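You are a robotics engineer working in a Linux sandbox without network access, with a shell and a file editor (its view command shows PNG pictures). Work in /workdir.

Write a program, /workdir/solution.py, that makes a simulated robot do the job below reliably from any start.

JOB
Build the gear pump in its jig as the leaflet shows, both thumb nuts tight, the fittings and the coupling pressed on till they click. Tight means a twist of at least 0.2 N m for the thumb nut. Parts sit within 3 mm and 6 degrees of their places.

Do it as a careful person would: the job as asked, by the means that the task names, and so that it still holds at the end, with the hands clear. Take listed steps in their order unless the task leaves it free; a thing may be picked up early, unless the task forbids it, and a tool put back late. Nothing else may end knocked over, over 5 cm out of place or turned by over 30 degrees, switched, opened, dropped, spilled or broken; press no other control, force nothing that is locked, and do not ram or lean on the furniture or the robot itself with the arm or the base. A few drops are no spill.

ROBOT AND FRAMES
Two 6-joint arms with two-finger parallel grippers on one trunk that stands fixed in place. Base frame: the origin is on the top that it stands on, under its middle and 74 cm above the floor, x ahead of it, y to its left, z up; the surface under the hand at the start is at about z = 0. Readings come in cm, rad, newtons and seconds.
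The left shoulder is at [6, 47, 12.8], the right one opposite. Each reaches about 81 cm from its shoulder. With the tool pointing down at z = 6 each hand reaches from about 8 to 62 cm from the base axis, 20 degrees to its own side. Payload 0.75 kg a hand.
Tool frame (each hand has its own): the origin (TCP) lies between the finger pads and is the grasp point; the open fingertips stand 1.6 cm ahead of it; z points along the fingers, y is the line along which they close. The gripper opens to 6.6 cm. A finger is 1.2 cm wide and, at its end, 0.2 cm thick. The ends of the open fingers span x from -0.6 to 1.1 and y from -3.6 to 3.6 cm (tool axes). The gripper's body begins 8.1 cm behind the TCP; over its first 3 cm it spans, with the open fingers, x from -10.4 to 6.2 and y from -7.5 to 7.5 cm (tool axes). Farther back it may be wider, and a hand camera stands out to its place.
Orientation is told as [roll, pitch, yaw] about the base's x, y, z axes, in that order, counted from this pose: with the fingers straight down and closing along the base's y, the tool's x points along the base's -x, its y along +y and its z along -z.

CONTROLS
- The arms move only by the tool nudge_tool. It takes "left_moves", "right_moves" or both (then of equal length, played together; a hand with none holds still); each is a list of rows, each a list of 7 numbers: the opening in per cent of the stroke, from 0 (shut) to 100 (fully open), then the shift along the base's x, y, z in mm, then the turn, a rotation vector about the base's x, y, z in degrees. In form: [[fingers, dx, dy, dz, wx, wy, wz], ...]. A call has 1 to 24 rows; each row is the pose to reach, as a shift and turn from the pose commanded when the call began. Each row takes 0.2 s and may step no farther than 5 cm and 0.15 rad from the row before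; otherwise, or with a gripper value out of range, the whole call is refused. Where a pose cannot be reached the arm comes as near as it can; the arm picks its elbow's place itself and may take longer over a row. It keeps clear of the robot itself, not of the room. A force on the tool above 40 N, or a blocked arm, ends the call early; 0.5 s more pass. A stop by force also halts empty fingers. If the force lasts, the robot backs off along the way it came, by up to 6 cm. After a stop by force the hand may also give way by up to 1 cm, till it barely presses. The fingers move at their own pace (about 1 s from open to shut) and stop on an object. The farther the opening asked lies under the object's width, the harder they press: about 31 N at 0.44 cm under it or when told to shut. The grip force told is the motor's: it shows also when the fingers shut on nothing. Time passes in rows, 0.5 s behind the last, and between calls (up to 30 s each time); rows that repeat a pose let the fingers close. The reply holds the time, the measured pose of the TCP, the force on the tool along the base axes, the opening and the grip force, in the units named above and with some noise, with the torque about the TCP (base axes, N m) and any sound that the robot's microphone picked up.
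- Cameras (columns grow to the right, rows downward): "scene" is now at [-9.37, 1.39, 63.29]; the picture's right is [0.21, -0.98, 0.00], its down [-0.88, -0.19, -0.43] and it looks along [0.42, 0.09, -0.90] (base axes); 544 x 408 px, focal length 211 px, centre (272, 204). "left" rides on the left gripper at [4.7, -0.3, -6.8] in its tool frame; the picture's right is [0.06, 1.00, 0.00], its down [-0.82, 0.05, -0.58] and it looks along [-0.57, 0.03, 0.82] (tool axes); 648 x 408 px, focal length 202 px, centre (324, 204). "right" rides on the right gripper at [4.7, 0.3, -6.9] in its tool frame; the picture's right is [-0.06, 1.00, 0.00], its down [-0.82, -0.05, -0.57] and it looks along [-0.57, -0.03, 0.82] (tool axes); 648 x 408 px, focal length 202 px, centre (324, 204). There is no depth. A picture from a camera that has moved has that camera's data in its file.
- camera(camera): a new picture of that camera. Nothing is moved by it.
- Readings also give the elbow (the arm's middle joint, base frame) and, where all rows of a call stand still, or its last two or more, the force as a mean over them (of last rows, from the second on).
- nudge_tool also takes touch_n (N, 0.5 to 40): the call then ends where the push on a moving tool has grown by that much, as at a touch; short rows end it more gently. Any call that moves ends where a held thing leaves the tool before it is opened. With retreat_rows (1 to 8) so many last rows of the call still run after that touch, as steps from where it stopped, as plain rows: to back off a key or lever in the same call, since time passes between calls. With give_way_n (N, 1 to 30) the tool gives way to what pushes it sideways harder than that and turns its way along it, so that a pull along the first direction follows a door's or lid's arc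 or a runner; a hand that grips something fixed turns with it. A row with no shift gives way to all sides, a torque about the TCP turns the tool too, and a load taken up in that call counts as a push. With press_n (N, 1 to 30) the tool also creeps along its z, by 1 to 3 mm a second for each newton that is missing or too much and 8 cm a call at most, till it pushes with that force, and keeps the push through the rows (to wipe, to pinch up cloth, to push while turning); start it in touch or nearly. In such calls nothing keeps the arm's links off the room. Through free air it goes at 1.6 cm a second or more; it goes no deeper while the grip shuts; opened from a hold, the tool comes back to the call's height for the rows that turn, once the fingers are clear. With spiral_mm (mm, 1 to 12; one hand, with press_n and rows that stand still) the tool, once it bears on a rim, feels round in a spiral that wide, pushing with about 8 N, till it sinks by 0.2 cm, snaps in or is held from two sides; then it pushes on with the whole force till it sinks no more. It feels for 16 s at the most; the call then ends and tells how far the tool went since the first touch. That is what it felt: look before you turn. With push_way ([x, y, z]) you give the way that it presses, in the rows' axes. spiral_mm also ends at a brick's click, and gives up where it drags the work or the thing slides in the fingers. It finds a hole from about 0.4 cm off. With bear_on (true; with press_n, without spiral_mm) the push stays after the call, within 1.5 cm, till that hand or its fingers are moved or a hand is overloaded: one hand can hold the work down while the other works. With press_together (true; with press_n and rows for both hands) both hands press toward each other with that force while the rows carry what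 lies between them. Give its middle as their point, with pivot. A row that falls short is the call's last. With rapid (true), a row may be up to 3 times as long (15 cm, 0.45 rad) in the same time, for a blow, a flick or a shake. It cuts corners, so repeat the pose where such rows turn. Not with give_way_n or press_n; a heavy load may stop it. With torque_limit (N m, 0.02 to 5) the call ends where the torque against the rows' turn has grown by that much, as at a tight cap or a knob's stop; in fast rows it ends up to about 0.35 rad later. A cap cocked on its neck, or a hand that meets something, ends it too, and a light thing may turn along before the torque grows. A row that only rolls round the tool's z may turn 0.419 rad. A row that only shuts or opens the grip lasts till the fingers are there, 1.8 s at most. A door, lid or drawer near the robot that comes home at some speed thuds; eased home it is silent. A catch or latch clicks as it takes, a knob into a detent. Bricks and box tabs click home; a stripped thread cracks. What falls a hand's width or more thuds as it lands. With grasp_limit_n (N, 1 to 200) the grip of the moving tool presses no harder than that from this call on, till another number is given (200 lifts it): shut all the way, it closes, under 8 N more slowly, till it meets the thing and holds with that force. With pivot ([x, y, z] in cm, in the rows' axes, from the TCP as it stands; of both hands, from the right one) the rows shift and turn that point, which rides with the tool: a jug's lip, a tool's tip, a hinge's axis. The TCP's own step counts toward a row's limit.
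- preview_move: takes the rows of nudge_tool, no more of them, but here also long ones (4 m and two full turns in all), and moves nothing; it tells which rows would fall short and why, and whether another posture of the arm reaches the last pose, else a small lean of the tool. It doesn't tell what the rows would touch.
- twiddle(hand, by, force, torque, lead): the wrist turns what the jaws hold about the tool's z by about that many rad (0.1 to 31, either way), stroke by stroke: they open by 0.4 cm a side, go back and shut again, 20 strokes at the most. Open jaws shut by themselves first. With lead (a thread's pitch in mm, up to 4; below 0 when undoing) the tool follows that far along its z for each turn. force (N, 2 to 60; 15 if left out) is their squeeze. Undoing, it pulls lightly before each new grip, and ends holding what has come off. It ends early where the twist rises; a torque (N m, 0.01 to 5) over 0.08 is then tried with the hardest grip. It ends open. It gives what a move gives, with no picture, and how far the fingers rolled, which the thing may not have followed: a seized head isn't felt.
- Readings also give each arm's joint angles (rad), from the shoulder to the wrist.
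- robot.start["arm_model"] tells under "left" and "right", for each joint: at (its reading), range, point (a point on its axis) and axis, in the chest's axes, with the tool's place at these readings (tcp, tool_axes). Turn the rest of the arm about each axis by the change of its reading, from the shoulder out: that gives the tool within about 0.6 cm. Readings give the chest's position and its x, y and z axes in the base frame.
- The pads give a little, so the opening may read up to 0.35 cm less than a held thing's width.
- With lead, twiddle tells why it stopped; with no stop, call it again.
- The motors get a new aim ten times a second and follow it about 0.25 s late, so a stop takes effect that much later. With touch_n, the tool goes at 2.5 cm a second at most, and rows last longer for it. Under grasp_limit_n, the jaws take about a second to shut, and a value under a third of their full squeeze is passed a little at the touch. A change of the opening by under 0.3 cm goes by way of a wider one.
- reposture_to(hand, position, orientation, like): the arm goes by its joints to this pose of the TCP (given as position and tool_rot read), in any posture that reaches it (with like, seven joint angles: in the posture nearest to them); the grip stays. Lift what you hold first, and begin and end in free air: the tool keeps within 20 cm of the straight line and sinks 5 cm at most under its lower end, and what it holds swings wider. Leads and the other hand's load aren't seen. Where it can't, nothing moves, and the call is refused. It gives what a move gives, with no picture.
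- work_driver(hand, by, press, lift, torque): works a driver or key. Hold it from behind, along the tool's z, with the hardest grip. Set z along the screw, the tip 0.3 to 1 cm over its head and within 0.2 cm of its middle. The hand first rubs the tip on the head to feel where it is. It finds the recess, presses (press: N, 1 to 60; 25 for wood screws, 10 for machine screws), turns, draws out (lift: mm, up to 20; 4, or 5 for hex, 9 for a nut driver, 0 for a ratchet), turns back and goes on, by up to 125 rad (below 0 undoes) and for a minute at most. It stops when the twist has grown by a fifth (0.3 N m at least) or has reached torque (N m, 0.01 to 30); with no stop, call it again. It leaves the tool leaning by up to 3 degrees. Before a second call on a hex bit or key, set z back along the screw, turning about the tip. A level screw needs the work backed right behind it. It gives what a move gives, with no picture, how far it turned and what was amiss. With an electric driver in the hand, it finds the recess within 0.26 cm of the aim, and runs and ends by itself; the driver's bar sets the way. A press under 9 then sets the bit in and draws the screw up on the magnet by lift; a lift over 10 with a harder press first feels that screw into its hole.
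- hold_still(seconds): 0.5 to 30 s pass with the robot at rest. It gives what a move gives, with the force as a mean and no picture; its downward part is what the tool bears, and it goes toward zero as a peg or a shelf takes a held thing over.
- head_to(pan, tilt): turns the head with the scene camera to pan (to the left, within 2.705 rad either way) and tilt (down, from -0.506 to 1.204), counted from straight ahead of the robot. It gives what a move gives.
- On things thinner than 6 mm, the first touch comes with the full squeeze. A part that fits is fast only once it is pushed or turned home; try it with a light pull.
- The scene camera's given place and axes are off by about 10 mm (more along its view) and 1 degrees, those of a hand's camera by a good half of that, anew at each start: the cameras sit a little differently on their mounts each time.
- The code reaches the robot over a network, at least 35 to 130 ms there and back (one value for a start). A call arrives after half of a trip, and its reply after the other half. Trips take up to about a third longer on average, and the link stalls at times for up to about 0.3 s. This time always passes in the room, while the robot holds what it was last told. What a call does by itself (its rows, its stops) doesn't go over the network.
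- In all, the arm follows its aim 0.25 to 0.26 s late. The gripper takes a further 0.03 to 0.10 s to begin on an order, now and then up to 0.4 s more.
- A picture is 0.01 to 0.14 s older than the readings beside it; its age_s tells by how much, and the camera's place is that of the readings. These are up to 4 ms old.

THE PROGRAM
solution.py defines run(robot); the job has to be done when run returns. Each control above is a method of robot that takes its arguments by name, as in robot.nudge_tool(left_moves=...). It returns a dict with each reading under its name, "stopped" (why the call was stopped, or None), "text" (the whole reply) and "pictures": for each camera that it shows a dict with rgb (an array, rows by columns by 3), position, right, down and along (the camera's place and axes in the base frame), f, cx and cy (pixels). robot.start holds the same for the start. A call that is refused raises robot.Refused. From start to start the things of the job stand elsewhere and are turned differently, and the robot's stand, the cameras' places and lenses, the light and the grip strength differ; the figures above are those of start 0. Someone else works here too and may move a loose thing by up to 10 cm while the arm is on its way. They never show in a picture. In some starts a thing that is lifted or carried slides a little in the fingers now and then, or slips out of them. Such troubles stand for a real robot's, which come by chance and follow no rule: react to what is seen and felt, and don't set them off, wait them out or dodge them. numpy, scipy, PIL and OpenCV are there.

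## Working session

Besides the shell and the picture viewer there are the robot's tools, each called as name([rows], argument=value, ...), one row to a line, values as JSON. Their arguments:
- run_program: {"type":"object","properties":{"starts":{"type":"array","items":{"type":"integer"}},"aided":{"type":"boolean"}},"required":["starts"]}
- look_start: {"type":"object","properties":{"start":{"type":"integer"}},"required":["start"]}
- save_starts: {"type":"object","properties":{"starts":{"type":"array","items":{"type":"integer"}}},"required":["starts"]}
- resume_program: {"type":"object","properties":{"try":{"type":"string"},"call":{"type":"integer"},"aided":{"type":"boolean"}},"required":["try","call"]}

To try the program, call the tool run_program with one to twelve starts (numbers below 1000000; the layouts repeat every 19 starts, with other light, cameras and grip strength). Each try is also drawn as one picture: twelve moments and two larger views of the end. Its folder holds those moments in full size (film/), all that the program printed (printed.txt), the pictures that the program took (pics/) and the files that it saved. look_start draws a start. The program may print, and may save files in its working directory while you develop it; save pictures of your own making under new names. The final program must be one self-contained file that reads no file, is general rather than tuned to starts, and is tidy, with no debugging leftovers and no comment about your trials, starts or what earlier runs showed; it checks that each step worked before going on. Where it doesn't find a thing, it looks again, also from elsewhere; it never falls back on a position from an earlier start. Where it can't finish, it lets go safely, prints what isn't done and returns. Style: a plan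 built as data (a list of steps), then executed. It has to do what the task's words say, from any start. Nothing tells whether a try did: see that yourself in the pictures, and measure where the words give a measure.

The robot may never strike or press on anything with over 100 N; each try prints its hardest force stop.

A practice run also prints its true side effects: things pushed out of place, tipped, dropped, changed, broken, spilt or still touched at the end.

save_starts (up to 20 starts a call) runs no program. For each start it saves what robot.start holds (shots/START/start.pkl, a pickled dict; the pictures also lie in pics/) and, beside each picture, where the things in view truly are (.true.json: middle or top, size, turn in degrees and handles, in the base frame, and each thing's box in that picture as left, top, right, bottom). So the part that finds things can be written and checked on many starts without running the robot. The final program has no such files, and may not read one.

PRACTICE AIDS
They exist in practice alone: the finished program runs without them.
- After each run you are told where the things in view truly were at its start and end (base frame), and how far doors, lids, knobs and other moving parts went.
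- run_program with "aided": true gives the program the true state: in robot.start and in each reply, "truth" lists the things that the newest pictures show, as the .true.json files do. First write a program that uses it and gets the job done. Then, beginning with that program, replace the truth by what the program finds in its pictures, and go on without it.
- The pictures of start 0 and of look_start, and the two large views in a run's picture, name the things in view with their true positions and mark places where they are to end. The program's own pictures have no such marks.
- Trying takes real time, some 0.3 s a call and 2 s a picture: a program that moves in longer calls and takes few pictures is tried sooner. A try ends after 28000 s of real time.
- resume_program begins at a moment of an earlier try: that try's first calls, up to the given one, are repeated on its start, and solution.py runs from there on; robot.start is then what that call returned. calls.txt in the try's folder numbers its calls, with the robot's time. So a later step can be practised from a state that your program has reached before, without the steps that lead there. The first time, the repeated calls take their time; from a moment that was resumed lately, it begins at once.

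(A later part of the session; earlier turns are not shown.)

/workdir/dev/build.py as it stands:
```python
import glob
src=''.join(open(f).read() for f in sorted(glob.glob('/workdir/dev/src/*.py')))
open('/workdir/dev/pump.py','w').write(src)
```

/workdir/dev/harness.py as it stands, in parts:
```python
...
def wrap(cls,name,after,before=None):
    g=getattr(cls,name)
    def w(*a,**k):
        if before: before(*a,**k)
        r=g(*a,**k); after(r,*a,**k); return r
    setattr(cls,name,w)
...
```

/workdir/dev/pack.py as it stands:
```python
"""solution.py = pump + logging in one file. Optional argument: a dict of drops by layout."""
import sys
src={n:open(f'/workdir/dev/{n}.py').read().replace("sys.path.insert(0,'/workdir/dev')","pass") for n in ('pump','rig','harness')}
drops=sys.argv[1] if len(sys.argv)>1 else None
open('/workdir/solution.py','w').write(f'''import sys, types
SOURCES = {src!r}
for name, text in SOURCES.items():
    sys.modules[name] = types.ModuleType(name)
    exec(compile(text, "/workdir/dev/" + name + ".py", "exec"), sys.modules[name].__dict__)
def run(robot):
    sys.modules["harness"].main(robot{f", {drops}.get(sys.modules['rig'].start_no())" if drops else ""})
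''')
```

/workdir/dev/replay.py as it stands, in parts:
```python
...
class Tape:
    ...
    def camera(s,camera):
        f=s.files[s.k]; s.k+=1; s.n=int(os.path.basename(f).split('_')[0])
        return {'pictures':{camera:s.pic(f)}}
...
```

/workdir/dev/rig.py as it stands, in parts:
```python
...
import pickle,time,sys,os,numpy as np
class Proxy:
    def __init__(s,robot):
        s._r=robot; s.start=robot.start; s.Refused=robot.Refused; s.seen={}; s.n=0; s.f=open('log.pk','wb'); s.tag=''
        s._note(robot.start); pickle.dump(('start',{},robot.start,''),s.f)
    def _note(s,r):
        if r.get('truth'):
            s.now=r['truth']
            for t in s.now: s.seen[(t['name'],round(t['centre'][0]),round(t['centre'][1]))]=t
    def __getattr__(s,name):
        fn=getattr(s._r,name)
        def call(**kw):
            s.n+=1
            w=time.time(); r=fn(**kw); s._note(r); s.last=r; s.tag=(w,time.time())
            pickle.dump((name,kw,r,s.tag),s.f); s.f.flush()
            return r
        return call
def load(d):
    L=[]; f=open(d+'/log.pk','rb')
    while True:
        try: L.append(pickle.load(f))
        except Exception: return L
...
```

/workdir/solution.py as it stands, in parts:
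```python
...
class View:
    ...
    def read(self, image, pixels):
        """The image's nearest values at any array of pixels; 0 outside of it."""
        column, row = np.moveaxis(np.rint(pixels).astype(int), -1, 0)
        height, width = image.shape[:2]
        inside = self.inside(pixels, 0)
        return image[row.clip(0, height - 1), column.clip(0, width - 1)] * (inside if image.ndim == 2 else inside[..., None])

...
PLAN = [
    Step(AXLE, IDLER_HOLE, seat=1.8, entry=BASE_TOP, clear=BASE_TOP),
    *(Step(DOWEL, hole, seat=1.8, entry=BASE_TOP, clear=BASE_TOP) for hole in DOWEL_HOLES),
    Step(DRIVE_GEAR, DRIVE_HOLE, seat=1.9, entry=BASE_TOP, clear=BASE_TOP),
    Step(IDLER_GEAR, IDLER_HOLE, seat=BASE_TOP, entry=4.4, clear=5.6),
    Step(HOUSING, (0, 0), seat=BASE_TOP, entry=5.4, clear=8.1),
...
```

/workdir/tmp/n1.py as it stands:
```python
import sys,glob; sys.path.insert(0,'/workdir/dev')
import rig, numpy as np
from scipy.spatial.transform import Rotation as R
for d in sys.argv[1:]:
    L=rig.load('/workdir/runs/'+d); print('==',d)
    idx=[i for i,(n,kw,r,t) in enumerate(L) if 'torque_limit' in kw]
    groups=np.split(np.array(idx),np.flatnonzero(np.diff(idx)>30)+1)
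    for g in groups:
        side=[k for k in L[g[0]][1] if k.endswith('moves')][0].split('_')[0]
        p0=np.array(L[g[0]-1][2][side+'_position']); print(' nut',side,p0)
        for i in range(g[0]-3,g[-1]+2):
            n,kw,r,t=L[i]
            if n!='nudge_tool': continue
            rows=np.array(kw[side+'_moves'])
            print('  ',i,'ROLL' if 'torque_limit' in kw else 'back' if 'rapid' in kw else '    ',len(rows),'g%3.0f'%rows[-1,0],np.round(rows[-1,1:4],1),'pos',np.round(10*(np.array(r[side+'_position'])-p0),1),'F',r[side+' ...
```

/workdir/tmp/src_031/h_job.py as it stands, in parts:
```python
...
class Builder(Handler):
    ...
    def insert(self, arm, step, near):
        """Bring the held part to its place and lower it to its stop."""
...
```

```bash
cd /workdir; ./py tmp/n1.py 029_start65 | cut -c1-170 | head -64
```

```text
== 029_start65Traceback (most recent call last):
  File "/workdir/tmp/n1.py", line 9, in <module>
    side=[k for k in L[g[0]][1] if k.endswith('moves')][0].split('_')[0]
                       ~^^^
IndexError: index 0 is out of bounds for axis 0 with size 0
```

```bash
cd /workdir; ls -la runs/02[789]*/log.pk | awk '{print $5,$9}'; ./py - <<'E'
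import sys; sys.path.insert(0,'/workdir/dev')
import rig,glob
for d in sorted(glob.glob('/workdir/runs/02[4-9]*/log.pk')):
    L=rig.load(d[:-7]); print(d,len(L),sum('torque_limit' in x[1] for x in L))
E
```

```text
23808085 runs/027_start38/log.pk
23796891 runs/027_start39/log.pk
31001480 runs/027_start40/log.pk
23800130 runs/027_start41/log.pk
23797572 runs/027_start42/log.pk
23802353 runs/027_start43/log.pk
31018798 runs/027_start44/log.pk
23792968 runs/027_start45/log.pk
23794970 runs/027_start46/log.pk
23794259 runs/027_start47/log.pk
31000382 runs/028_start48/log.pk
23812996 runs/028_start49/log.pk
23807821 runs/028_start50/log.pk
23795625 runs/028_start51/log.pk
31016432 runs/028_start52/log.pk
23810783 runs/028_start53/log.pk
23795927 runs/028_start54/log.pk
23803413 runs/028_start55/log.pk
30990918 runs/028_start56/log.pk
23805494 runs/029_start58/log.pk
23803046 runs/029_start59/log.pk
23802099 runs/029_start60/log.pk
23801151 runs/029_start62/log.pk
23796407 runs/029_start63/log.pk
23798931 runs/029_start64/log.pk
23801230 runs/029_start65/log.pk
23794065 runs/029_start66/log.pk
23800159 runs/029_start67/log.pk
23793186 runs/029_start68/log.pk
/workdir/runs/024_start2/log.pk 138 0
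/workdir/runs/025_start3/log.pk 2 0
/workdir/runs/026_start15/log.pk 58 0
/workdir/runs/027_start38/log.pk 67 0
/workdir/runs/027_start39/log.pk 65 0
/workdir/runs/027_start40/log.pk 83 0
/workdir/runs/027_start41/log.pk 66 0
/workdir/runs/027_start42/log.pk 65 0
/workdir/runs/027_start43/log.pk 66 0
/workdir/runs/027_start44/log.pk 86 0
/workdir/runs/027_start45/log.pk 64 0
/workdir/runs/027_start46/log.pk 65 0
/workdir/runs/027_start47/log.pk 64 0
/workdir/runs/028_start48/log.pk 83 0
/workdir/runs/028_start49/log.pk 68 0
/workdir/runs/028_start50/log.pk 67 0
/workdir/runs/028_start51/log.pk 65 0
/workdir/runs/028_start52/log.pk 86 0
/workdir/runs/028_start53/log.pk 67 0
/workdir/runs/028_start54/log.pk 64 0
/workdir/runs/028_start55/log.pk 66 0
/workdir/runs/028_start56/log.pk 82 0
/workdir/runs/029_start58/log.pk 67 0
/workdir/runs/029_start59/log.pk 66 0
/workdir/runs/029_start60/log.pk 66 0
/workdir/runs/029_start62/log.pk 66 0
/workdir/runs/029_start63/log.pk 65 0
/workdir/runs/029_start64/log.pk 65 0
/workdir/runs/029_start65/log.pk 66 0
/workdir/runs/029_start66/log.pk 64 0
/workdir/runs/029_start67/log.pk 65 0
/workdir/runs/029_start68/log.pk 64 0
```

```bash
cd /workdir; awk '/thumb nut t /{p=1} /inlet fitting t /{p=0} p' runs/030_start70/dbg.txt | cut -c1-200 | head -90; grep -h " ! " runs/0[23][06-9]*/dbg.txt | sed 's/ *c[0-9]* ! //' | cut -c1-100 | sed 's/[0-9]\+/N/g' | sort | uniq -c | sort -rn | head -20
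```

```text
== c502 10 thumb nut t 690 cpu 92 08:26
  hold thumb nut [33.2 3.3 -0.0] -> [26.4 9.4 6.7] left 0.2 leans 0 0 yaws -1 120
  #115 c506 measure thumb nut [-0.0 0.4 0.6 0.0 -0.0 0.0] n109 merit 1.47 err [-0.4 0.6 0.6] tilt 0/0
  hold thumb nut [33.2 3.3 0.1] -> [26.4 9.4 6.7] left 0.2 leans 0 0 yaws -1 120
  #116 c509 measure thumb nut [0.2 0.2 0.5 0.0 0.1 0.0] n109 merit 1.36 err [-0.1 0.8 1.0] tilt 0/0
  c511 settle [0.7 -0.3 -4.6 -0.2 0.3 -0.1]
  c512 lower [-1.1 0.6 0.1 0.5 -0.2 0.1] z 1.91 F [-0.6 2.3 2.4] w 4.49
  c513 shut -> 2.61 30.0N
  #117 c520 GAUGE thumb nut firm [-0.3 0.0 0.1 0.2 1.1 -4.1] merits 0.76 0.76 0.76 before err [-1.0 1.3 1.2] tilt 0/1 after err [-0.7 0.9 1.0] tilt 1/1
  #118 c523 fit jig [0.1 0.2 0.1 -0.2 -0.0 0.1] sup 0.85 n123
  c524 lower [-0.0 0.3 0.2 0.3 -0.2 -0.2] z 7.20 F [1.0 -3.3 4.4] w 2.58
  #119 c525 fit jig [-0.2 0.3 -0.0 -0.0 -0.0 0.0] sup 0.85 n122
  c528 settle [-0.2 -1.0 -1.0 0.0 0.3 -0.3]
  c531 lower [0.5 0.4 5.5 -0.1 -0.4 -0.3] z 6.79 F [0.7 1.5 5.7] w 2.58
  c534 lower [-1.6 -1.3 -0.3 -1.4 -0.6 0.0] z 8.46 F [-0.5 1.8 0.6] w 3.8
  c536 settle [0.3 0.1 2.8 0.9 0.8 -0.3]
  c537 shut -> 2.6 29.5N
  c541 lower [-0.2 0.6 -3.2 -0.4 -1.2 0.0] z 8.08 F [-3.4 7.0 -2.0] w 3.78
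  c543 settle [-0.9 1.2 3.3 0.8 1.3 -0.1]
  c544 shut -> 2.52 29.5N
  c548 lower [0.6 -0.5 -4.1 -0.7 -1.0 0.0] z 7.89 F [-1.2 0.8 1.3] w 3.73
  c550 settle [-0.1 0.4 4.4 0.5 0.8 0.0]
  c551 shut -> 2.59 29.8N
  c555 lower [-1.2 0.5 -5.2 -0.4 -0.5 0.0] z 7.68 F [-3.0 4.4 -0.6] w 3.8
  c557 settle [0.2 -0.4 5.3 0.3 0.7 0.2]
  c558 shut -> 2.58 29.9N
  c562 lower [0.3 0.2 -6.7 -0.2 -0.9 0.0] z 7.43 F [-1.8 3.2 1.1] w 3.79
  c564 settle [-0.6 0.2 6.9 0.3 1.0 -0.0]
  c565 shut -> 2.54 29.6N
  c569 lower [0.4 0.2 -7.1 -0.1 -0.9 0.0] z 7.29 F [1.3 -0.8 1.3] w 3.69
  c569 settle [-0.4 -0.2 7.1 0.1 0.9 -0.0]
  c570 shut -> 2.56 29.8N
  c571 ! {'stopped': 'stopped in row 23 (left hand): the torque grew by the amount asked; the commanded pose is now the measured one'}
  TIGHTEN True 0.319:-0.23 0.315:0.06 0.332:0.28 0.364:0.25 0.397:0.23 0.430:0.23 0.459:0.22 0.490:0.21 0.525:0.18 0.553:0.13 0.585:0.06 0.614:0.15 0.642:0.15 0.671:0.22 0.697:0.22 0.734:0.24 0.758:0.
  SCREWED True 30.8 
  #120 c593 fit jig [0.1 0.3 -0.2 0.0 0.0 0.0] sup 1.00 n130
  #121 c593 check thumb nut [0.4 0.9 1.2 1.2 -0.2 0.0] n109 merit 1.35 err [0.4 1.0 1.1] tilt 1/0
  #122 c593 check thumb nut [-0.4 -0.5 4.3 0.6 0.2 0.0] n110 merit 1.34 err [0.2 0.3 -0.6] tilt 1/0
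  accept True 0.00 0.00
  TRUTH thumb nut [0.0 5.4] z [6.0, 8.4] yaw -3.0 tilt 0
== c593 11 thumb nut t 859 cpu 97 08:38
  hold thumb nut [28.8 -28.7 -0.0] -> [26.4 -1.4 6.7] right 0.1 leans 0 0 yaws -135 -105
  #123 c597 measure thumb nut [-0.3 -0.5 1.2 0.1 -0.1 -0.0] n84 merit 1.55 err [-0.3 -2.5 1.0] tilt 0/0
  hold thumb nut [28.8 -28.7 0.1] -> [26.4 -1.4 6.7] right 0.1 leans 0 0 yaws -135 -105
  #124 c600 measure thumb nut [-0.3 -0.1 0.3 0.1 -0.0 0.0] n110 merit 1.42 err [-0.6 -2.6 1.3] tilt 0/0
  c603 settle [-0.2 0.5 -5.1 -0.4 -0.1 0.1]
  c605 lower [-0.3 -0.0 -0.4 0.0 0.4 -0.1] z 1.89 F [-0.9 -1.4 4.0] w 4.48
  c606 shut -> 2.56 30.2N
  #125 c613 GAUGE thumb nut firm [0.3 0.1 -0.1 -0.5 -0.5 -0.1] merits 0.66 0.69 0.69 before err [0.5 -1.4 1.2] tilt 0/0 after err [0.4 -1.7 1.3] tilt 1/0
  #126 c616 fit jig [-0.5 -1.3 -0.7 -0.0 0.0 0.1] sup 1.00 n123
  c617 lower [0.2 0.1 -0.4 -0.3 -0.1 0.0] z 7.09 F [1.5 5.7 3.9] w 2.56
  #127 c618 fit jig [-0.3 -1.4 -0.1 -0.1 0.0 0.1] sup 0.99 n120
  c618 settle [0.3 -0.3 -4.3 0.2 0.1 -0.1]
  c622 lower [0.0 -0.7 5.0 -0.2 -0.1 0.1] z 6.75 F [-2.4 -5.1 1.2] w 2.56
  c625 lower [-0.2 -0.2 -2.2 -1.2 -0.0 0.0] z 8.23 F [0.1 0.6 2.2] w 3.74
  c627 settle [-0.1 -0.5 2.4 1.0 0.2 0.0]
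  c628 shut -> 2.62 29.8N
  c632 lower [0.5 1.2 -2.3 -0.9 -0.2 0.0] z 8.12 F [2.3 4.0 1.9] w 3.82
  c634 settle [0.3 -0.7 3.8 0.9 -0.0 -0.1]
  c635 shut -> 2.58 30.0N
  c639 lower [-0.5 -0.6 -4.1 -1.2 0.3 0.0] z 7.85 F [-3.3 -7.8 -2.5] w 3.73
  c641 settle [0.5 0.1 4.0 1.1 -0.2 -0.1]
  c642 shut -> 2.57 30.0N
  c646 lower [-0.1 1.7 -3.4 -0.7 0.1 0.0] z 7.81 F [3.5 5.6 2.2] w 3.73
  c648 settle [-0.9 -0.1 4.6 1.1 0.2 -0.3]
  c649 shut -> 2.6 30.0N
  c653 lower [0.3 -0.8 -4.5 -1.4 -0.1 0.0] z 7.61 F [1.2 0.6 0.8] w 3.81
  c655 settle [-0.3 -0.1 4.6 1.1 0.0 -0.4]
  c656 shut -> 2.59 30.5N
  c660 lower [0.6 -0.0 -4.3 -1.2 -0.3 0.0] z 7.53 F [0.5 0.1 -0.1] w 3.77
  c662 settle [1.3 -0.9 4.1 0.9 -0.1 0.1]
  c663 shut -> 2.59 30.2N
  c664 ! {'stopped': 'stopped in row 24 (right hand): the torque grew by the amount asked; the commanded pose is now the measured one'}
  TIGHTEN True 0.346:-0.16 0.344:0.23 0.365:0.36 0.390:0.38 0.424:0.37
  SCREWED True 30.8 
  #128 c671 fit jig [0.1 -1.1 -0.2 0.0 0.0 -0.0] sup 1.00 n98
  #129 c671 check thumb nut [-0.8 -0.5 1.3 1.0 -0.0 -0.0] n109 merit 1.42 err [-0.7 -1.9 1.1] tilt 1/0
  #130 c671 check thumb nut [0.2 1.2 2.8 1.0 0.1 0.0] n110 merit 1.41 err [-0.5 -1.8 0.6] tilt 1/0
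  accept True 0.00 0.00
  TRUTH thumb nut [0.0 5.4] z [6.0, 8.4] yaw -3.0 tilt 0
  TRUTH thumb nut [0.0 -5.4] z [6.0, 8.4] yaw 159.0 tilt 0
     39 {'heard': 'snap'}
     13 {'stopped': 'stopped in row N (right hand): the torque grew by the amount asked; the commanded pose
     12 {'stopped': 'stopped in row N (right hand): the torque grew by the amount asked; the commanded pose 
      5 {'stopped': 'stopped in row N (left hand): the torque grew by the amount asked; the commanded pose i
      2 {'stopped': 'stopped in row N (left hand): the torque grew by the amount asked; the commanded pose 
      2 {'left hand out of reach, approached as far as the arm can': "row N (row N: the arm would meet the
      1 {'stopped': 'stopped in row N (right hand): the held thing left the tool; the commanded pose is now
      1 {'stopped': 'stopped in row N (left hand): the held thing left the tool; the commanded pose is now t
      1 {'stopped': 'stopped in row N (left hand): the force on the tool passed its limit at N N (the readi
      1 {'right hand out of reach, approached as far as the arm can': "row N (row N: the arm would meet the 
      1 {'right hand out of reach, approached as far as the arm can': "row N (row N: the arm would meet th
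      1 {'left hand out of reach, approached as far as the arm can': "row N (row N: the arm would meet the r
```

```bash
cd /workdir; ./py - <<'E'
p='/workdir/dev/rig.py'; s=open(p).read()
s=s.replace("pickle.dump(('start',{},robot.start,''),s.f)","pickle.dump(('start',{},slim(robot.start),''),s.f)")
s=s.replace("pickle.dump((name,kw,r,s.tag),s.f)","pickle.dump((name,kw,slim(r),s.tag),s.f)")
s=s.replace("class Proxy:","def slim(r): return {k:v for k,v in r.items() if k not in('pictures','text') and (k!='truth' or r.get('pictures'))}\nclass Proxy:")
open(p,'w').write(s)
E
cat > dev/pack_nuts.py <<'E'
"""Logged short job: housing, cover, washers, nuts."""
import subprocess,sys
subprocess.run(['/workdir/py','/workdir/dev/pack.py'])
s=open('/workdir/solution.py').read()
s=s.replace('def run(robot):\n    sys.modules["harness"]','''def run(robot):
    pump=sys.modules["pump"]; H=sys.modules["harness"]
    pump.PLAN[:]=[s for s in pump.PLAN if s.kind in (pump.HOUSING,pump.COVER,pump.WASHER,pump.NUT)]
    pump.ATTEMPTS=2
    def after(r,arm,*a,**k):
        if "%s" == "peek": H.S.robot.camera(camera=arm.side)
    H.wrap(pump.Arm,"roll",after)
    sys.modules["harness"]''' % (sys.argv[1] if len(sys.argv)>1 else ''))
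open('/workdir/solution.py','w').write(s)
E
./py dev/build.py; ./py dev/pack_nuts.py peek; tail -12 solution.py | cut -c1-200
```

```text
SOURCES = {'pump': '"""Build the gear pump in its jig.\n\nLengths are in cm and angles in rad; a pose is a 4x4 matrix. The job is the list PLAN at the\nend of this file. Both arms are first calibrated
for name, text in SOURCES.items():
    sys.modules[name] = types.ModuleType(name)
    exec(compile(text, "/workdir/dev/" + name + ".py", "exec"), sys.modules[name].__dict__)
def run(robot):
    pump=sys.modules["pump"]; H=sys.modules["harness"]
    pump.PLAN[:]=[s for s in pump.PLAN if s.kind in (pump.HOUSING,pump.COVER,pump.WASHER,pump.NUT)]
    pump.ATTEMPTS=2
    def after(r,arm,*a,**k):
        if "peek" == "peek": H.S.robot.camera(camera=arm.side)
    H.wrap(pump.Arm,"roll",after)
    sys.modules["harness"].main(robot)
```

run_program(starts=[88,89], aided=true)

```text
start 88: the program ran to its end; ended at 746 s after 458 calls; force stops 0; side effects: none; picture: runs/035_start88/film.png
truly, at the start (base frame, cm): dowel middle [26.0, 25.1, 2.3], turned -90.0 degrees; dowel middle [26.0, 21.1, 2.3], turned -90.0 degrees; idler axle middle [24.5, -5.7, 1.9], turned -148.0 degrees; drive gear middle [31.8, 16.7, 3.1], turned 153.0 degrees; idler gear middle [49.1, -4.7, 0.7], turned 47.0 degrees; gear housing middle [11.8, 10.0, 0.8], turned 29.0 degrees; pump cover middle [39.3, 21.7, 0.6], turned -87.0 degrees; flanged bush middle [36.1, 7.5, 1.0], turned 15.0 degrees; small washer middle [27.2, -12.5, 1.4], turned -91.0 degrees; small washer middle [27.1, -17.7, 1.4], turned -91.0 degrees; inlet fitting middle [16.6, -15.8, 1.6], turned -93.0 degrees; outlet fitting middle [25.1, 3.0, 1.6], turned -18.0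 degrees; thumb nut middle [47.7, -25.4, 1.2], turned 54.0 degrees; thumb nut middle [42.9, -15.6, 1.2], turned -132.0 degrees; drive coupling middle [33.9, -31.2, 1.5], turned 161.0 degrees; pump base middle [36.5, -6.0, 3.8], turned -90.0 degrees
truly, at the end (base frame, cm): dowel middle [26.0, 21.1, 2.3], turned -90.0 degrees; idler axle middle [24.5, -5.7, 1.9], turned -148.0 degrees; drive gear middle [31.8, 16.7, 3.1], turned 153.0 degrees; idler gear middle [49.1, -4.7, 0.7], turned 47.0 degrees; gear housing middle [36.5, -6.0, 3.8], turned -90.0 degrees; pump cover middle [36.6, -6.1, 5.1], turned -90.0 degrees; flanged bush middle [36.1, 7.5, 1.0], turned 15.0 degrees; small washer middle [36.5, -0.5, 5.8], turned 120.0 degrees; small washer middle [36.5, -11.4, 5.8], turned -42.0 degrees; inlet fitting middle [16.6, -15.8, 1.6], turned -93.0 degrees; outlet fitting middle [25.1, 3.0, 1.6], turned -18.0 degrees; thumb nut middle [36.6, -11.4, 7.2], turned -73.0 degrees; thumb nut middle [36.5, -0.6, 7.2], turned 158.0 degrees; drive coupling middle [33.9, -31.2, 1.5], turned 161.0 degrees; fitting block middle [26.0, -28.5, 0.9], turned -90.0 degrees; shaft block middle [26.0, 18.5, 0.9], turned -90.0 degrees
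Fitting the thumb nut: the thumb nut has left the fingers.
The pump is built.

start 89: the program ran to its end; ended at 586 s after 360 calls; force stops 0; side effects: none; picture: runs/035_start89/film.png
truly, at the start (base frame, cm): drive gear middle [20.0, 12.3, 3.1], turned -18.0 degrees; idler gear middle [4.5, 24.3, 0.7], turned 35.0 degrees; gear housing middle [27.0, 41.1, 0.8], turned 3.0 degrees; pump cover middle [32.0, 29.1, 0.6], turned -96.0 degrees; flanged bush middle [5.1, -27.2, 1.0], turned 123.0 degrees; thumb nut middle [33.3, 3.2, 1.2], turned 29.0 degrees; thumb nut middle [28.9, -28.6, 1.2], turned -86.0 degrees; drive coupling middle [40.5, -25.6, 1.5], turned 12.0 degrees; pump carton middle [55.5, -41.0, 5.5], turned -95.0 degrees; shaft block middle [18.3, 25.3, 0.9], turned -104.0 degrees; fitting block middle [16.0, -18.5, 0.9], turned -90.0 degrees; pump leaflet middle [55.7, 12.8, 13.3], turned -89.0 degrees
truly, at the end (base frame, cm): idler axle middle [18.0, 4.7, 1.9], turned 154.0 degrees; drive gear middle [20.0, 12.3, 3.1], turned -18.0 degrees; idler gear middle [4.5, 24.3, 0.7], turned 35.0 degrees; gear housing middle [26.5, 3.9, 3.8], turned -91.0 degrees; pump cover middle [26.6, 4.1, 5.1], turned -91.0 degrees; flanged bush middle [5.1, -27.2, 1.0], turned 123.0 degrees; thumb nut middle [26.5, 9.4, 7.2], turned -3.0 degrees; thumb nut middle [20.0, -8.5, 1.2], turned -105.0 degrees; drive coupling middle [40.5, -25.6, 1.5], turned 12.0 degrees; pump carton middle [55.5, -41.0, 5.5], turned -95.0 degrees; shaft block middle [18.3, 25.3, 0.9], turned -104.0 degrees; fitting block middle [16.0, -18.5, 0.9], turned -90.0 degrees; pump leaflet middle [55.7, 12.8, 13.3], turned -89.0 degrees
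Fitting the thumb nut: the thumb nut has left the fingers.
Fitting the thumb nut: the thumb nut has left the fingers.
Stopped: the thumb nut could not be fitted. Not fitted: thumb nut.
```

```bash
cd /workdir; ./py tmp/n1.py 035_start88 | cut -c1-180 | head -75
```

```text
== 035_start88
 nut right [37.   -0.8   8.71]
   247      2 g  0 [ 0.  0. -3.] pos [ 0.1 -0.1  0. ] F [10.2, 15.1, 9.4] T [-0.24, 0.3, 0.0] w 2.55 q7 0.014 
   248      2 g  0 [ 0.  0. -3.] pos [ 0.2 -0.1  0.1] F [2.5, 3.6, 3.7] T [-0.15, 0.23, 0.02] w 2.55 q7 0.017 
   249      2 g  0 [-0.  -0.4 15.3] pos [0. 0. 0.] F [6.2, 8.7, -1.0] T [0.11, -0.2, 0.0] w 2.55 q7 0.017 
   250 ROLL 20 g  0 [0. 0. 0.] pos [-0.3 -0.2  3.3] F [-2.3, -4.0, -4.6] T [0.19, -0.16, 0.01] w 2.55 q7 2.791 
   252      2 g 57 [0. 0. 0.] pos [-0.1  0.2  4.1] F [11.1, 16.4, 1.7] T [-0.22, 0.12, 0.01] w 3.7 q7 2.796 
   253 back 14 g 57 [0. 0. 0.] pos [-0.7 -0.6  3.9] F [3.7, 5.7, -1.9] T [0.01, 0.06, -0.04] w 3.7 q7 -2.794 
   255      2 g 57 [ -0.2  -0.8 -26. ] pos [ 0.  -1.1 -4.2] F [-10.1, -17.1, -2.3] T [0.21, -0.12, 0.05] w 3.7 q7 -2.8 
   256      2 g 57 [-0.   1.2  3. ] pos [ 0.4 -0.2 -1.1] F [-10.8, -18.1, -3.8] T [0.2, -0.09, 0.04] w 3.7 q7 -2.793 
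   257      2 g  0 [0. 0. 0.] pos [ 0.4  0.1 -1.1] F [-11.0, -17.7, -0.2] T [0.32, -0.06, 0.06] w 2.59 q7 -2.791 
   258 ROLL 24 g  0 [ 0. -0.  0.] pos [ 0.2  0.2 -1.8] F [-11.5, -18.7, 0.0] T [0.37, -0.06, 0.07] w 2.59 q7 0.555 
   259 ROLL 16 g  0 [0. 0. 0.] pos [ 0.3  0.4 -2.3] F [-6.3, -10.7, 0.4] T [0.19, 0.05, 0.04] w 2.59 q7 2.794 
   261      2 g 57 [0. 0. 0.] pos [ 0.3  0.5 -2.3] F [-5.0, -8.6, -0.7] T [-0.08, -0.02, -0.03] w 3.82 q7 2.798 
   262 back 14 g 57 [0. 0. 0.] pos [-0.2  0.4 -4.8] F [-7.1, -11.7, -1.5] T [0.01, 0.02, -0.03] w 3.82 q7 -2.794 
   264      2 g  0 [0. 0. 0.] pos [ 0.1  0.5 -3.2] F [1.2, 2.0, 4.1] T [-0.09, 0.07, -0.02] w 2.59 q7 -2.801 
   265 ROLL 24 g  0 [0. 0. 0.] pos [ 0.1  0.7 -3.6] F [-7.6, -13.1, -0.3] T [0.4, -0.04, 0.03] w 2.59 q7 0.553 
   266 ROLL 16 g  0 [ 0. -0.  0.] pos [-0.1  0.6 -4.1] F [3.0, 4.1, 2.8] T [-0.17, 0.13, 0.02] w 2.59 q7 2.787 
   268      2 g 57 [0. 0. 0.] pos [-0.1  0.6 -4. ] F [-8.0, -11.6, -2.4] T [0.18, -0.19, 0.06] w 3.82 q7 2.794 
   269 back 14 g 57 [0. 0. 0.] pos [ 0.2  0.9 -3.8] F [4.8, 6.9, 3.9] T [-0.24, 0.09, -0.01] w 3.82 q7 -2.787 
   271      2 g  0 [0. 0. 0.] pos [ 0.2  0.9 -4. ] F [0.8, 0.4, 2.9] T [-0.04, 0.03, 0.01] w 2.57 q7 -2.8 
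   272 ROLL 24 g  0 [0. 0. 0.] pos [-0.7  0.6 -4.6] F [-12.2, -19.1, -0.2] T [0.24, -0.19, 0.06] w 2.57 q7 0.55 
   273 ROLL 16 g  0 [ 0. -0.  0.] pos [-0.7  1.  -5. ] F [2.2, 2.3, 2.1] T [-0.21, 0.24, 0.0] w 2.57 q7 2.793 
   275      2 g 57 [0. 0. 0.] pos [-0.6  1.2 -5.7] F [-1.1, 0.5, 0.6] T [0.0, 0.06, 0.01] w 3.73 q7 2.8 
   276 back 14 g 57 [0. 0. 0.] pos [-0.7  1.3 -5.6] F [3.5, 4.1, 2.1] T [-0.12, 0.19, 0.0] w 3.73 q7 -2.789 
   278      2 g 57 [ 0.6 -1.1  0.1] pos [-0.7  0.3 -7.2] F [7.2, 10.5, 3.0] T [-0.15, 0.22, -0.02] w 3.73 q7 -2.8 
   279      2 g  0 [0. 0. 0.] pos [-0.7  0.2 -7.4] F [-3.0, -3.5, 0.1] T [0.21, -0.03, 0.05] w 2.58 q7 -2.8 
   280 ROLL 24 g  0 [0. 0. 0.] pos [-0.8 -0.2 -7.7] F [-7.2, -12.6, -0.4] T [0.29, 0.06, 0.04] w 2.58 q7 0.552 
   281 ROLL 16 g  0 [ 0. -0. -0.] pos [-0.5 -0.7 -8. ] F [-6.0, -10.2, -1.1] T [0.25, 0.01, 0.07] w 2.58 q7 2.793 
   283      2 g 57 [0. 0. 0.] pos [-0.5 -0.8 -8.1] F [2.2, 3.2, 0.4] T [-0.15, 0.14, -0.07] w 3.79 q7 2.796 
   284 back 14 g 57 [0. 0. 0.] pos [-0.2 -1.  -8. ] F [-7.4, -12.3, -3.1] T [0.15, -0.13, 0.0] w 3.79 q7 -2.803 
   286      2 g 57 [0.6 0.9 0.5] pos [-0.1 -0.9 -7.8] F [-6.9, -8.3, -1.9] T [0.05, 0.04, -0.02] w 3.79 q7 -2.803 
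   287      2 g  0 [0. 0. 0.] pos [-0.5 -0.5 -7.8] F [-5.6, -6.9, 0.0] T [0.16, -0.04, -0.01] w 2.59 q7 -2.803 
   288 ROLL 24 g  0 [0. 0. 0.] pos [ 0.2 -0.2 -8.2] F [-2.4, -3.5, 0.5] T [-0.07, 0.13, 0.03] w 2.59 q7 0.548 
   289 ROLL 16 g  0 [ 0. -0. -0.] pos [ 0.3 -0.1 -8.5] F [-4.8, -7.1, 0.5] T [0.02, -0.02, 0.07] w 2.59 q7 2.787 
   291      2 g 57 [0. 0. 0.] pos [ 0.6  0.3 -7.9] F [-8.4, -13.6, -3.4] T [0.17, -0.05, 0.01] w 3.78 q7 2.798 
   292 back 14 g 57 [0. 0. 0.] pos [ 1.1  0.5 -8.1] F [6.4, 9.5, 3.6] T [-0.15, 0.22, -0.02] w 3.78 q7 -2.789 
   294      2 g 57 [-1.  -0.2  0. ] pos [  0.1  -1.  -12. ] F [8.4, 12.0, 2.0] T [-0.13, 0.2, 0.0] w 3.78 q7 -2.8 
   295      2 g 57 [-0.1  1.   1.2] pos [ 0.3  0.1 -8.2] F [3.9, 6.7, 1.5] T [-0.28, 0.06, 0.02] w 3.78 q7 -2.791 
   296      2 g  0 [0. 0. 0.] pos [ 0.3  0.1 -8.2] F [3.1, 1.3, 0.3] T [-0.06, 0.11, 0.03] w 2.54 q7 -2.786 
   297 ROLL 24 g  0 [ 0. -0. -0.] pos [-0.2  0.3 -8.7] F [3.9, 5.1, -0.1] T [-0.1, 0.2, 0.03] w 2.54 q7 0.555 
   298 ROLL 16 g  0 [0. 0. 0.] pos [-0.7  0.9 -8.9] F [4.4, 6.0, 0.2] T [-0.21, 0.27, 0.04] w 2.54 q7 2.791 
   300      2 g 57 [0. 0. 0.] pos [-0.7  0.8 -8.5] F [-6.8, -11.5, -3.7] T [0.22, -0.12, 0.03] w 3.74 q7 2.8 
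   301 back 14 g 57 [0. 0. 0.] pos [-0.4  0.9 -9.2] F [1.2, 1.6, -0.5] T [0.15, -0.01, 0.04] w 3.74 q7 -2.793 
   303      2 g  0 [0. 0. 0.] pos [-0.4  0.9 -9.1] F [4.2, 7.3, -0.3] T [-0.11, 0.14, -0.08] w 2.62 q7 -2.8 
   304 ROLL 24 g  0 [0. 0. 0.] pos [ 0.1  0.4 -8.9] F [7.0, 10.3, 4.5] T [-0.17, 0.09, -0.24] w 2.57 q7 -2.032 stopped in row 8 (right hand):
 nut right [ 36.91 -11.76   9.03]
   354      2 g  0 [ 0.1  0.1 -3. ] pos [-0.1 -0.1  0.1] F [-2.2, -0.2, 10.0] T [-0.23, 0.22, -0.02] w 2.61 q7 -0.115 
   355      2 g  0 [ 0.1  0.1 -3. ] pos [ 0.  -0.1  0.1] F [-5.7, -4.0, 8.8] T [-0.29, 0.15, 0.02] w 2.61 q7 -0.12 
   356      2 g  0 [-0.3 -0.5  7.1] pos [0. 0. 0.] F [-4.1, -3.2, 1.6] T [0.14, -0.23, 0.03] w 2.61 q7 -0.122 
   357 ROLL 21 g  0 [0. 0. 0.] pos [ 0.2  0.8 -0.6] F [-1.8, -2.7, 0.9] T [0.17, -0.27, 0.06] w 2.61 q7 2.794 
   359      2 g 57 [0. 0. 0.] pos [ 0.1  0.6 -0.9] F [1.9, 2.5, 3.3] T [-0.06, 0.08, 0.0] w 3.78 q7 2.801 
   360 back 14 g 57 [0. 0. 0.] pos [ 0.  -0.2 -1.5] F [-4.6, -6.4, -0.5] T [0.18, -0.14, 0.02] w 3.78 q7 -2.789 
   362      2 g 57 [-0.4 -0.4 -0.6] pos [ 0.  -0.4 -1.5] F [-3.3, -3.0, 0.3] T [0.16, -0.07, -0.05] w 3.78 q7 -2.798 
   363      2 g 57 [-0.1 -0.1 -1.2] pos [ 0.  -0.5 -1.6] F [-1.2, 0.3, 1.6] T [0.01, 0.0, -0.01] w 3.78 q7 -2.791 
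   364      2 g  0 [0. 0. 0.] pos [-0.4 -0.2 -1.8] F [-1.1, 0.2, 4.5] T [-0.01, 0.05, 0.03] w 2.6 q7 -2.787 
   365 ROLL 24 g  0 [ 0.  0. -0.] pos [ 0.7  0.7 -2.2] F [1.7, 2.1, 4.2] T [0.06, -0.16, 0.03] w 2.6 q7 0.559 
   366 ROLL 16 g  0 [0. 0. 0.] pos [-0.1 -0.5 -2.7] F [-5.3, -4.2, 0.0] T [0.15, -0.4, 0.06] w 2.6 q7 2.791 
   368      2 g 57 [0. 0. 0.] pos [-0.1 -0.6 -2.9] F [-0.2, 0.6, 1.6] T [0.0, 0.0, -0.01] w 3.83 q7 2.798 
   369 back 14 g 57 [0. 0. 0.] pos [-1.  -2.4 -4.4] F [-6.6, -8.3, -2.8] T [0.24, -0.09, -0.02] w 3.83 q7 -2.786 
   371      2 g 57 [ 0.8  1.5 -0.8] pos [-0.4 -1.8 -4.3] F [-4.5, -5.9, -0.4] T [-0.17, 0.21, -0.03] w 3.83 q7 -2.796 
   372      2 g 57 [ 0.1  0.9 -0.8] pos [ 0.5  0.  -3.5] F [-1.9, -1.9, 1.6] T [-0.16, 0.15, 0.01] w 3.83 q7 -2.782 
   373      2 g  0 [0. 0. 0.] pos [ 0.4  0.6 -3.8] F [-5.4, -6.8, -1.0] T [0.25, -0.12, -0.01] w 2.54 q7 -2.782 
   374 ROLL 24 g  0 [ 0. -0. -0.] pos [ 0.6  0.7 -4.4] F [-1.1, -0.4, 3.2] T [-0.25, 0.11, 0.02] w 2.54 q7 0.564 
   375 ROLL 16 g  0 [0. 0. 0.] pos [ 1.1  1.2 -4.7] F [-3.4, -3.3, 0.9] T [-0.13, -0.17, 0.1] w 2.54 q7 2.793 
   377      2 g 57 [0. 0. 0.] pos [ 1.1  1.2 -4.8] F [-4.6, -5.9, -0.8] T [0.22, -0.11, 0.03] w 3.75 q7 2.8 
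   378 back 14 g 57 [0. 0. 0.] pos [ 0.1  1.  -5.8] F [-1.0, 0.9, 0.9] T [-0.12, 0.2, -0.02] w 3.75 q7 -2.789 
   380      2 g 57 [ 0.5 -2.3 -1.4] pos [ 1.9 -0.4 -5.7] F [-1.5, -1.6, 0.1] T [0.19, -0.04, -0.02] w 3.75 q7 -2.801 
   381      2 g 57 [-2.8  0.3 -1.6] pos [-0.6 -0.3 -7.1] F [3.0, 4.6, 3.0] T [-0.2, 0.09, 0.04] w 3.75 q7 -2.782 
   382      2 g  0 [0. 0. 0.] pos [-0.7 -0.3 -7.3] F [1.7, 2.0, 3.6] T [-0.07, 0.12, -0.03] w 2.6 q7 -2.782 
   383 ROLL 24 g  0 [ 0. -0. -0.] pos [ 0.9  0.7 -7.4] F [4.4, 3.7, 2.2] T [0.07, -0.01, 0.01] w 2.6 q7 0.562 
   384 ROLL 16 g  0 [0. 0. 0.] pos [-0.4 -0.6 -8. ] F [-1.5, -1.5, 0.2] T [0.13, -0.39, 0.08] w 2.6 q7 2.793 
   386      2 g 57 [0. 0. 0.] pos [-0.8 -0.9 -8.1] F [-3.2, -4.5, 0.2] T [0.21, -0.1, 0.03] w 3.81 q7 2.798 
   387 back 14 g 57 [0. 0. 0.] pos [-1.7 -1.4 -8.9] F [-4.7, -6.1, -1.4] T [0.15, -0.18, 0.04] w 3.81 q7 -2.787 
   389      2 g 57 [ 2.2 -0.1 -0.6] pos [-0.7 -1.7 -9. ] F [-7.4, -8.0, -0.6] T [-0.03, 0.1, -0.01] w 3.81 q7 -2.8 Traceback (most recent call last):
  File "/workdir/tmp/n1.py", line 14, in <module>
    rows=np.array(kw[side+'_moves'])
                  ~~^^^^^^^^^^^^^^^
KeyError: 'right_moves'
```

```bash
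cd /workdir; awk '/thumb nut t /{p=1} p' runs/035_start88/dbg.txt | grep -v "stands\|INSPECT" | cut -c1-220 | head -70; echo; awk '/thumb nut t /{p=1} p' runs/035_start89/dbg.txt | grep -v "stands" | cut -c1-220 | head -90
```

```text
== c219 4 thumb nut t 340 cpu 29 14:00
  hold thumb nut [43.4 -15.2 0.0] -> [36.9 -0.2 6.7] right 1.3 leans 0 0 yaws 0 -120
  #52 c221 measure thumb nut [0.1 -0.4 0.2 0.0 0.0 0.0] n109 merit 1.47 err [0.1 -0.2 0.6] tilt 0/0
  hold thumb nut [43.4 -15.2 0.1] -> [36.9 -0.2 6.7] right 1.3 leans 0 0 yaws 0 -120
  #53 c224 measure thumb nut [0.2 -0.3 0.5 -0.0 0.1 -0.0] n109 merit 1.12 err [0.4 -0.5 1.0] tilt 0/0
  c226 settle [-0.1 -0.3 -5.8 0.1 -0.0 -0.1]
  c228 lower [-1.1 -0.7 -2.8 -0.5 0.3 -0.1] z 1.62 F [-8.0 -7.4 0.9] w 4.5
  c229 shut -> 2.55 25.7N
  #54 c236 GAUGE thumb nut firm [-0.0 0.1 0.3 -0.1 1.2 -1.6] merits 0.64 0.64 0.66 before err [-0.8 -1.6 1.3] tilt 1/1 after err [-0.7 -1.3 1.0] tilt 0/1
  #55 c239 fit jig [-0.5 -0.6 -0.3 -0.0 -0.0 0.1] sup 1.00 n42
  c239 lower [1.4 -1.4 -0.8 -0.5 0.1 -0.1] z 7.09 F [11.6 17.5 1.0] w 2.55
  #56 c240 fit jig [-0.6 -0.6 -0.3 -0.0 -0.0 0.0] sup 1.00 n42
  c243 settle [-0.3 0.2 -0.3 0.5 0.2 -0.3]
  c249 lower [0.5 0.2 4.8 0.3 -0.9 -0.2] z 6.70 F [6.2 8.7 -1.0] w 2.55
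  c255 lower [0.3 -0.8 -5.7 1.5 -0.9 0.2] z 7.83 F [-10.1 -17.1 -2.3] w 3.7
  c256 settle [-0.5 0.1 2.8 -0.5 0.2 0.1]
  c257 shut -> 2.59 25.4N
  c263 lower [-0.2 0.4 -5.5 0.0 0.1 -0.0] z 7.75 F [-7.1 -11.7 -1.5] w 3.82
  c263 settle [0.2 -0.4 5.5 -0.0 -0.1 0.0]
  c264 shut -> 2.59 24.6N
  c270 lower [0.3 0.9 -3.6 0.0 -0.0 0.0] z 7.85 F [4.8 6.9 3.9] w 3.82
  c270 settle [-0.3 -0.9 3.6 -0.0 0.0 -0.0]
  c271 shut -> 2.57 25.0N
  c277 lower [-0.7 1.3 -4.4 -0.0 0.1 -0.0] z 7.67 F [3.5 4.1 2.1] w 3.73
  c278 settle [0.7 -0.3 6.0 0.4 -0.1 -0.6]
  c279 shut -> 2.58 25.0N
  c285 lower [-0.2 -1.0 -5.9 -0.7 0.2 0.0] z 7.42 F [-7.4 -12.3 -3.1] w 3.79
  c286 settle [0.1 1.0 5.7 0.7 -0.2 -0.0]
  c287 shut -> 2.59 24.7N
  c293 lower [1.1 0.5 -5.0 -0.5 0.0 0.0] z 7.41 F [6.4 9.5 3.6] w 3.78
  c295 settle [-0.3 -0.0 5.1 0.6 -0.2 -0.1]
  c296 shut -> 2.54 24.9N
  c302 lower [-0.4 0.8 -5.2 -0.7 0.1 0.0] z 7.30 F [1.2 1.6 -0.5] w 3.74
  c302 settle [0.4 -0.8 5.2 0.7 -0.1 -0.0]
  c303 shut -> 2.62 24.8N
  c304 ! {'stopped': 'stopped in row 8 (right hand): the torque grew by the amount asked; the commanded pose is now the measured one'}
  TIGHTEN True -2.032:-0.24 -2.038:0.19 -2.013:0.19 -1.983:0.23 -1.955:0.26 -1.924:0.33 -1.898:0.34 -1.868:0.33 -1.837:0.30 -1.805:0.30 -1.774:0.23 -1.742:0.24 -1.693:0.12 -1.674:0.21 -1.643:0.16 -1.614:0.15 -1.581:0.15 
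  SCREWED True 36.3 
  #57 c327 fit jig [-0.1 -0.6 -0.3 -0.0 -0.0 0.1] sup 0.98 n76
  #58 c327 check thumb nut [-0.2 -0.4 1.2 -0.4 -0.7 -0.0] n110 merit 0.99 err [-0.7 -0.8 0.8] tilt 1/0
  #59 c327 check thumb nut [-4.4 2.6 3.0 0.4 -0.7 0.0] n110 merit 0.99 err [0.0 -1.2 1.5] tilt 4/0
  accept True 0.00 0.00
  TRUTH thumb nut [0.0 5.4] z [6.0, 8.4] yaw 158.0 tilt 0
== c327 5 thumb nut t 515 cpu 32 14:08
  hold thumb nut [48.3 -25.0 0.0] -> [37.0 -11.0 6.7] right 0.1 leans 0 0 yaws -150 -120
  #60 c330 measure thumb nut [-0.5 -0.3 -0.7 0.0 -0.0 0.0] n77 merit 1.56 err [0.5 -0.3 -0.4] tilt 0/0
  hold thumb nut [48.2 -25.0 -0.0] -> [37.0 -11.0 6.7] right 0.1 leans 0 0 yaws -150 -120
  #61 c333 measure thumb nut [-0.1 0.1 0.5 0.0 0.0 0.1] n110 merit 1.22 err [0.4 -0.2 0.1] tilt 0/0
  c334 settle [0.5 0.5 -7.2 -0.0 0.1 -0.0]
  c335 lower [-1.1 -0.6 -0.1 -0.2 0.4 0.1] z 1.80 F [-0.5 -1.6 4.9] w 4.49
  c336 shut -> 2.61 24.5N
  #62 c343 GAUGE thumb nut firm [0.2 0.0 -0.2 -0.1 0.9 0.1] merits 0.66 0.66 0.66 before err [-0.7 -1.2 0.6] tilt 0/1 after err [-0.7 -1.2 0.9] tilt 1/1
  #63 c346 fit jig [-0.7 -0.4 0.3 0.2 0.0 -0.1] sup 0.92 n118
  c348 lower [0.3 -0.0 -0.5 -0.2 -0.2 0.1] z 7.16 F [0.4 1.8 4.0] w 2.61
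  #64 c349 fit jig [-0.6 -0.5 -0.1 -0.0 0.0 -0.0] sup 1.00 n88
  c352 settle [0.3 0.7 -2.6 -0.3 -0.2 0.2]
  c356 lower [-0.1 -0.1 5.0 0.5 0.4 0.1] z 6.74 F [-4.1 -3.2 1.6] w 2.61
  c361 lower [0.4 0.3 -1.2 1.2 0.1 0.0] z 8.32 F [-4.6 -6.4 -0.5] w 3.78
  c363 settle [-0.4 0.1 1.3 -1.1 -0.1 -0.2]
  c364 shut -> 2.6 24.5N
  c370 lower [-0.7 -2.0 -3.2 0.7 0.5 -0.0] z 8.03 F [-6.6 -8.3 -2.8] w 3.83
  c372 settle [-0.9 -0.5 2.2 -1.3 -0.1 0.2]
  c373 shut -> 2.54 25.8N
  c379 lower [0.5 1.5 -3.5 1.5 0.3 0.0] z 7.90 F [-1.0 0.9 0.9] w 3.75
  c381 settle [0.2 -0.2 4.8 -1.2 -0.4 0.3]
  c382 shut -> 2.6 25.0N
  c388 lower [-1.4 -0.9 -5.7 1.0 0.7 -0.0] z 7.58 F [-4.7 -6.1 -1.4] w 3.81
  c390 settle [-0.9 0.2 5.9 -1.2 -0.2 0.2]
  c391 shut -> 2.61 25.0N
  c397 lower [1.6 -0.0 -6.3 1.1 -0.0 0.0] z 7.42 F [-1.6 -2.2 0.5] w 3.8

== c212 4 thumb nut t 321 cpu 33 14:00
  hold thumb nut [33.1 3.2 0.0] -> [26.4 9.4 6.7] left 0.2 leans 0 0 yaws 0 120
  #52 c216 measure thumb nut [-0.0 0.2 0.4 -0.0 -0.0 -0.0] n109 merit 1.42 err [-0.5 0.4 0.5] tilt 0/0
  hold thumb nut [33.1 3.3 0.0] -> [26.4 9.4 6.7] left 0.2 leans 0 0 yaws 0 120
  #53 c219 measure thumb nut [0.0 0.1 0.1 -0.0 0.0 -0.0] n109 merit 1.36 err [-0.5 0.5 0.5] tilt 0/0
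  c221 settle [0.4 0.2 -4.1 0.0 0.0 0.2]
  c222 lower [-1.2 0.7 -0.4 0.4 0.1 0.2] z 1.81 F [-6.0 10.0 0.1] w 4.48
  c223 shut -> 2.61 22.4N
  #54 c230 GAUGE thumb nut firm [-0.8 -0.1 -0.1 0.4 0.9 -1.8] merits 0.65 0.66 0.64 before err [-1.1 2.0 0.8] tilt 0/0 after err [-0.6 1.1 0.9] tilt 1/0
  #55 c233 fit jig [0.0 0.8 -0.1 0.0 0.0 -0.0] sup 0.86 n117
  c234 lower [-0.4 0.0 -0.6 -0.3 0.2 0.1] z 7.13 F [1.3 -2.4 4.4] w 2.61
  #56 c235 fit jig [0.1 0.7 -0.2 -0.0 0.0 0.0] sup 0.97 n87
  c235 settle [0.2 0.2 -4.5 0.2 -0.1 -0.1]
  c239 lower [-0.1 0.1 4.9 -0.1 0.3 -0.2] z 6.72 F [1.3 -1.6 5.4] w 2.61
  c244 lower [-0.9 1.2 -1.2 -0.7 0.4 -0.0] z 8.30 F [0.0 0.3 2.2] w 3.74
  c246 settle [-0.2 0.1 1.9 1.2 -0.3 -0.1]
  c247 shut -> 2.54 21.9N
  c253 lower [0.1 -0.5 -2.6 -1.2 0.3 -0.0] z 8.06 F [-3.0 3.5 0.5] w 3.76
  c255 settle [-0.1 0.1 3.0 1.0 -0.4 -0.1]
  c256 shut -> 2.6 21.9N
  c262 lower [-0.5 0.4 -4.4 -0.7 0.5 -0.0] z 7.78 F [-2.4 4.5 0.7] w 3.79
  c262 settle [0.5 -0.4 4.4 0.7 -0.5 0.0]
  c263 shut -> 2.61 21.9N
  c269 lower [-0.3 0.9 -4.5 -0.6 0.4 -0.0] z 7.67 F [-0.3 -1.0 2.3] w 3.72
  c269 settle [0.3 -0.9 4.5 0.6 -0.4 0.0]
  c270 shut -> 2.57 22.0N
  c276 lower [-0.7 0.6 -4.5 -0.5 0.7 -0.0] z 7.58 F [-0.1 -0.8 0.2] w 3.74
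  c276 settle [0.7 -0.6 4.5 0.5 -0.7 0.0]
  c277 shut -> 2.62 22.5N
  c283 lower [-0.4 0.5 -4.5 -0.4 0.7 -0.0] z 7.48 F [-1.4 2.6 -1.0] w 3.77
  c283 settle [0.4 -0.5 4.5 0.4 -0.7 0.0]
  c284 shut -> 2.61 21.9N
  c285 ! {'stopped': 'stopped in row 24 (left hand): the torque grew by the amount asked; the commanded pose is now the measured one'}
  TIGHTEN False 0.540:-0.08 0.549:0.24 0.575:0.26 0.602:0.25 0.629:0.23 0.662:0.27 0.691:0.25 0.723:0.30 0.751:0.34 0.779:0.34 0.813:0.32 0.849:0.30 0.876:0.27 0.909:0.30 0.943:0.28 0.972:0.31 1.021:0.11 1.040:0.19 1.074
  c308 lower [-2.3 1.9 -1.3 1.2 1.7 0.0] z 7.73 F [-5.1 9.1 -0.8] w 3.75
  c310 settle [-2.4 0.3 1.0 -0.6 -0.5 -0.0]
  c311 shut -> 2.6 21.9N
  c312 ! {'stopped': 'stopped in row 3 (left hand): the torque grew by the amount asked; the commanded pose is now the measured one'}
  TIGHTEN True -2.479:-0.10 -2.478:0.20 -2.448:0.22 -2.412:0.18 -2.393:0.35 -2.371:0.45 -2.340:0.52
  SCREWED True 34.7 
  #57 c322 fit jig [-0.3 0.4 -0.2 -0.0 -0.0 0.0] sup 0.90 n95
  #58 c322 check thumb nut [0.1 -0.3 1.8 0.3 -0.3 -0.0] n110 merit 1.08 err [-0.4 0.1 1.6] tilt 0/0
  #59 c322 check thumb nut [2.5 4.1 2.1 -1.1 0.1 0.0] n114 merit 1.11 err [-0.8 -0.5 2.4] tilt 3/0
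  accept True 0.00 0.00
  TRUTH thumb nut [0.0 5.4] z [6.0, 8.4] yaw -3.0 tilt 0
== c322 5 thumb nut t 499 cpu 35 14:07
  hold thumb nut [28.8 -28.6 -0.1] -> [26.4 -1.4 6.7] right 0.1 leans 0 0 yaws -135 -105
  #60 c326 measure thumb nut [-0.4 -0.1 0.4 0.0 -0.1 0.0] n80 merit 1.55 err [-0.3 -0.6 -0.2] tilt 0/0
  hold thumb nut [28.8 -28.6 -0.0] -> [26.4 -1.4 6.7] right 0.1 leans 0 0 yaws -135 -105
  #61 c329 measure thumb nut [-0.2 0.0 0.8 0.0 -0.1 -0.0] n110 merit 1.25 err [-0.5 -0.6 0.6] tilt 0/0
  c330 settle [-0.4 -0.2 -6.3 0.3 -0.1 -0.4]
  c331 lower [-1.0 -0.2 -0.8 -0.1 -0.0 0.0] z 1.77 F [0.9 0.1 4.3] w 4.51
  c332 shut -> 2.54 22.0N
TROUBLE c334 the thumb nut has left the fingers
== c334 recover t 517 cpu 35 14:08
  #64 c343 INSPECT thumb nut at [23.1 -8.7 10.1] -> [21.1 -10.0 0.8] merit 1.19 sup 0.81 n281 err [-0.4 -0.6 0.6] tilt 66/65 cpu 46
  hold thumb nut [21.1 -10.0 0.8] -> [38.0 0.0 0.0] left 11.0 leans 37 30 yaws -16 90
  #65 c347 measure thumb nut [0.1 0.9 -0.4 0.0 -0.0 0.1] n120 merit 1.23 err [-0.3 0.3 0.2] tilt 66/65
  hold thumb nut [21.1 -9.9 0.7] -> [38.0 0.0 0.0] left 13.4 leans 23 45 yaws -19 75
  #66 c350 measure thumb nut [0.0 0.6 -0.2 0.0 0.1 0.0] n137 merit 1.14 err [-0.2 0.8 -0.0] tilt 66/65
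  c351 settle [0.7 0.7 -6.9 -0.1 0.3 0.1]
  c352 lower [-1.0 1.5 -1.6 0.8 -0.2 -0.0] z 1.28 F [-0.2 2.4 4.6] w 4.44
  c353 shut -> 2.61 21.8N
FATAL Traceback (most recent call last):
  File "/workdir/dev/harness.py", line 112, in w
    try: return g(*a)
                ~^^^^
  File "/workdir/dev/harness.py", line 27, in w
    r=g(*a,**k); after(r,*a,**k); return r
  File "/workdir/dev/pump.py", line 1878, in carry_out
    raise Missing(f"the {step.kind.name} could not be fitted")
pump.Missing: the thumb nut could not be fitted

  c355 ! {'stopped': 'stopped in row 2 (left hand): the held thing left the tool; the commanded pose is now the measured one'}
== c360 end t 586 cpu 51 14:09
rss 283
```

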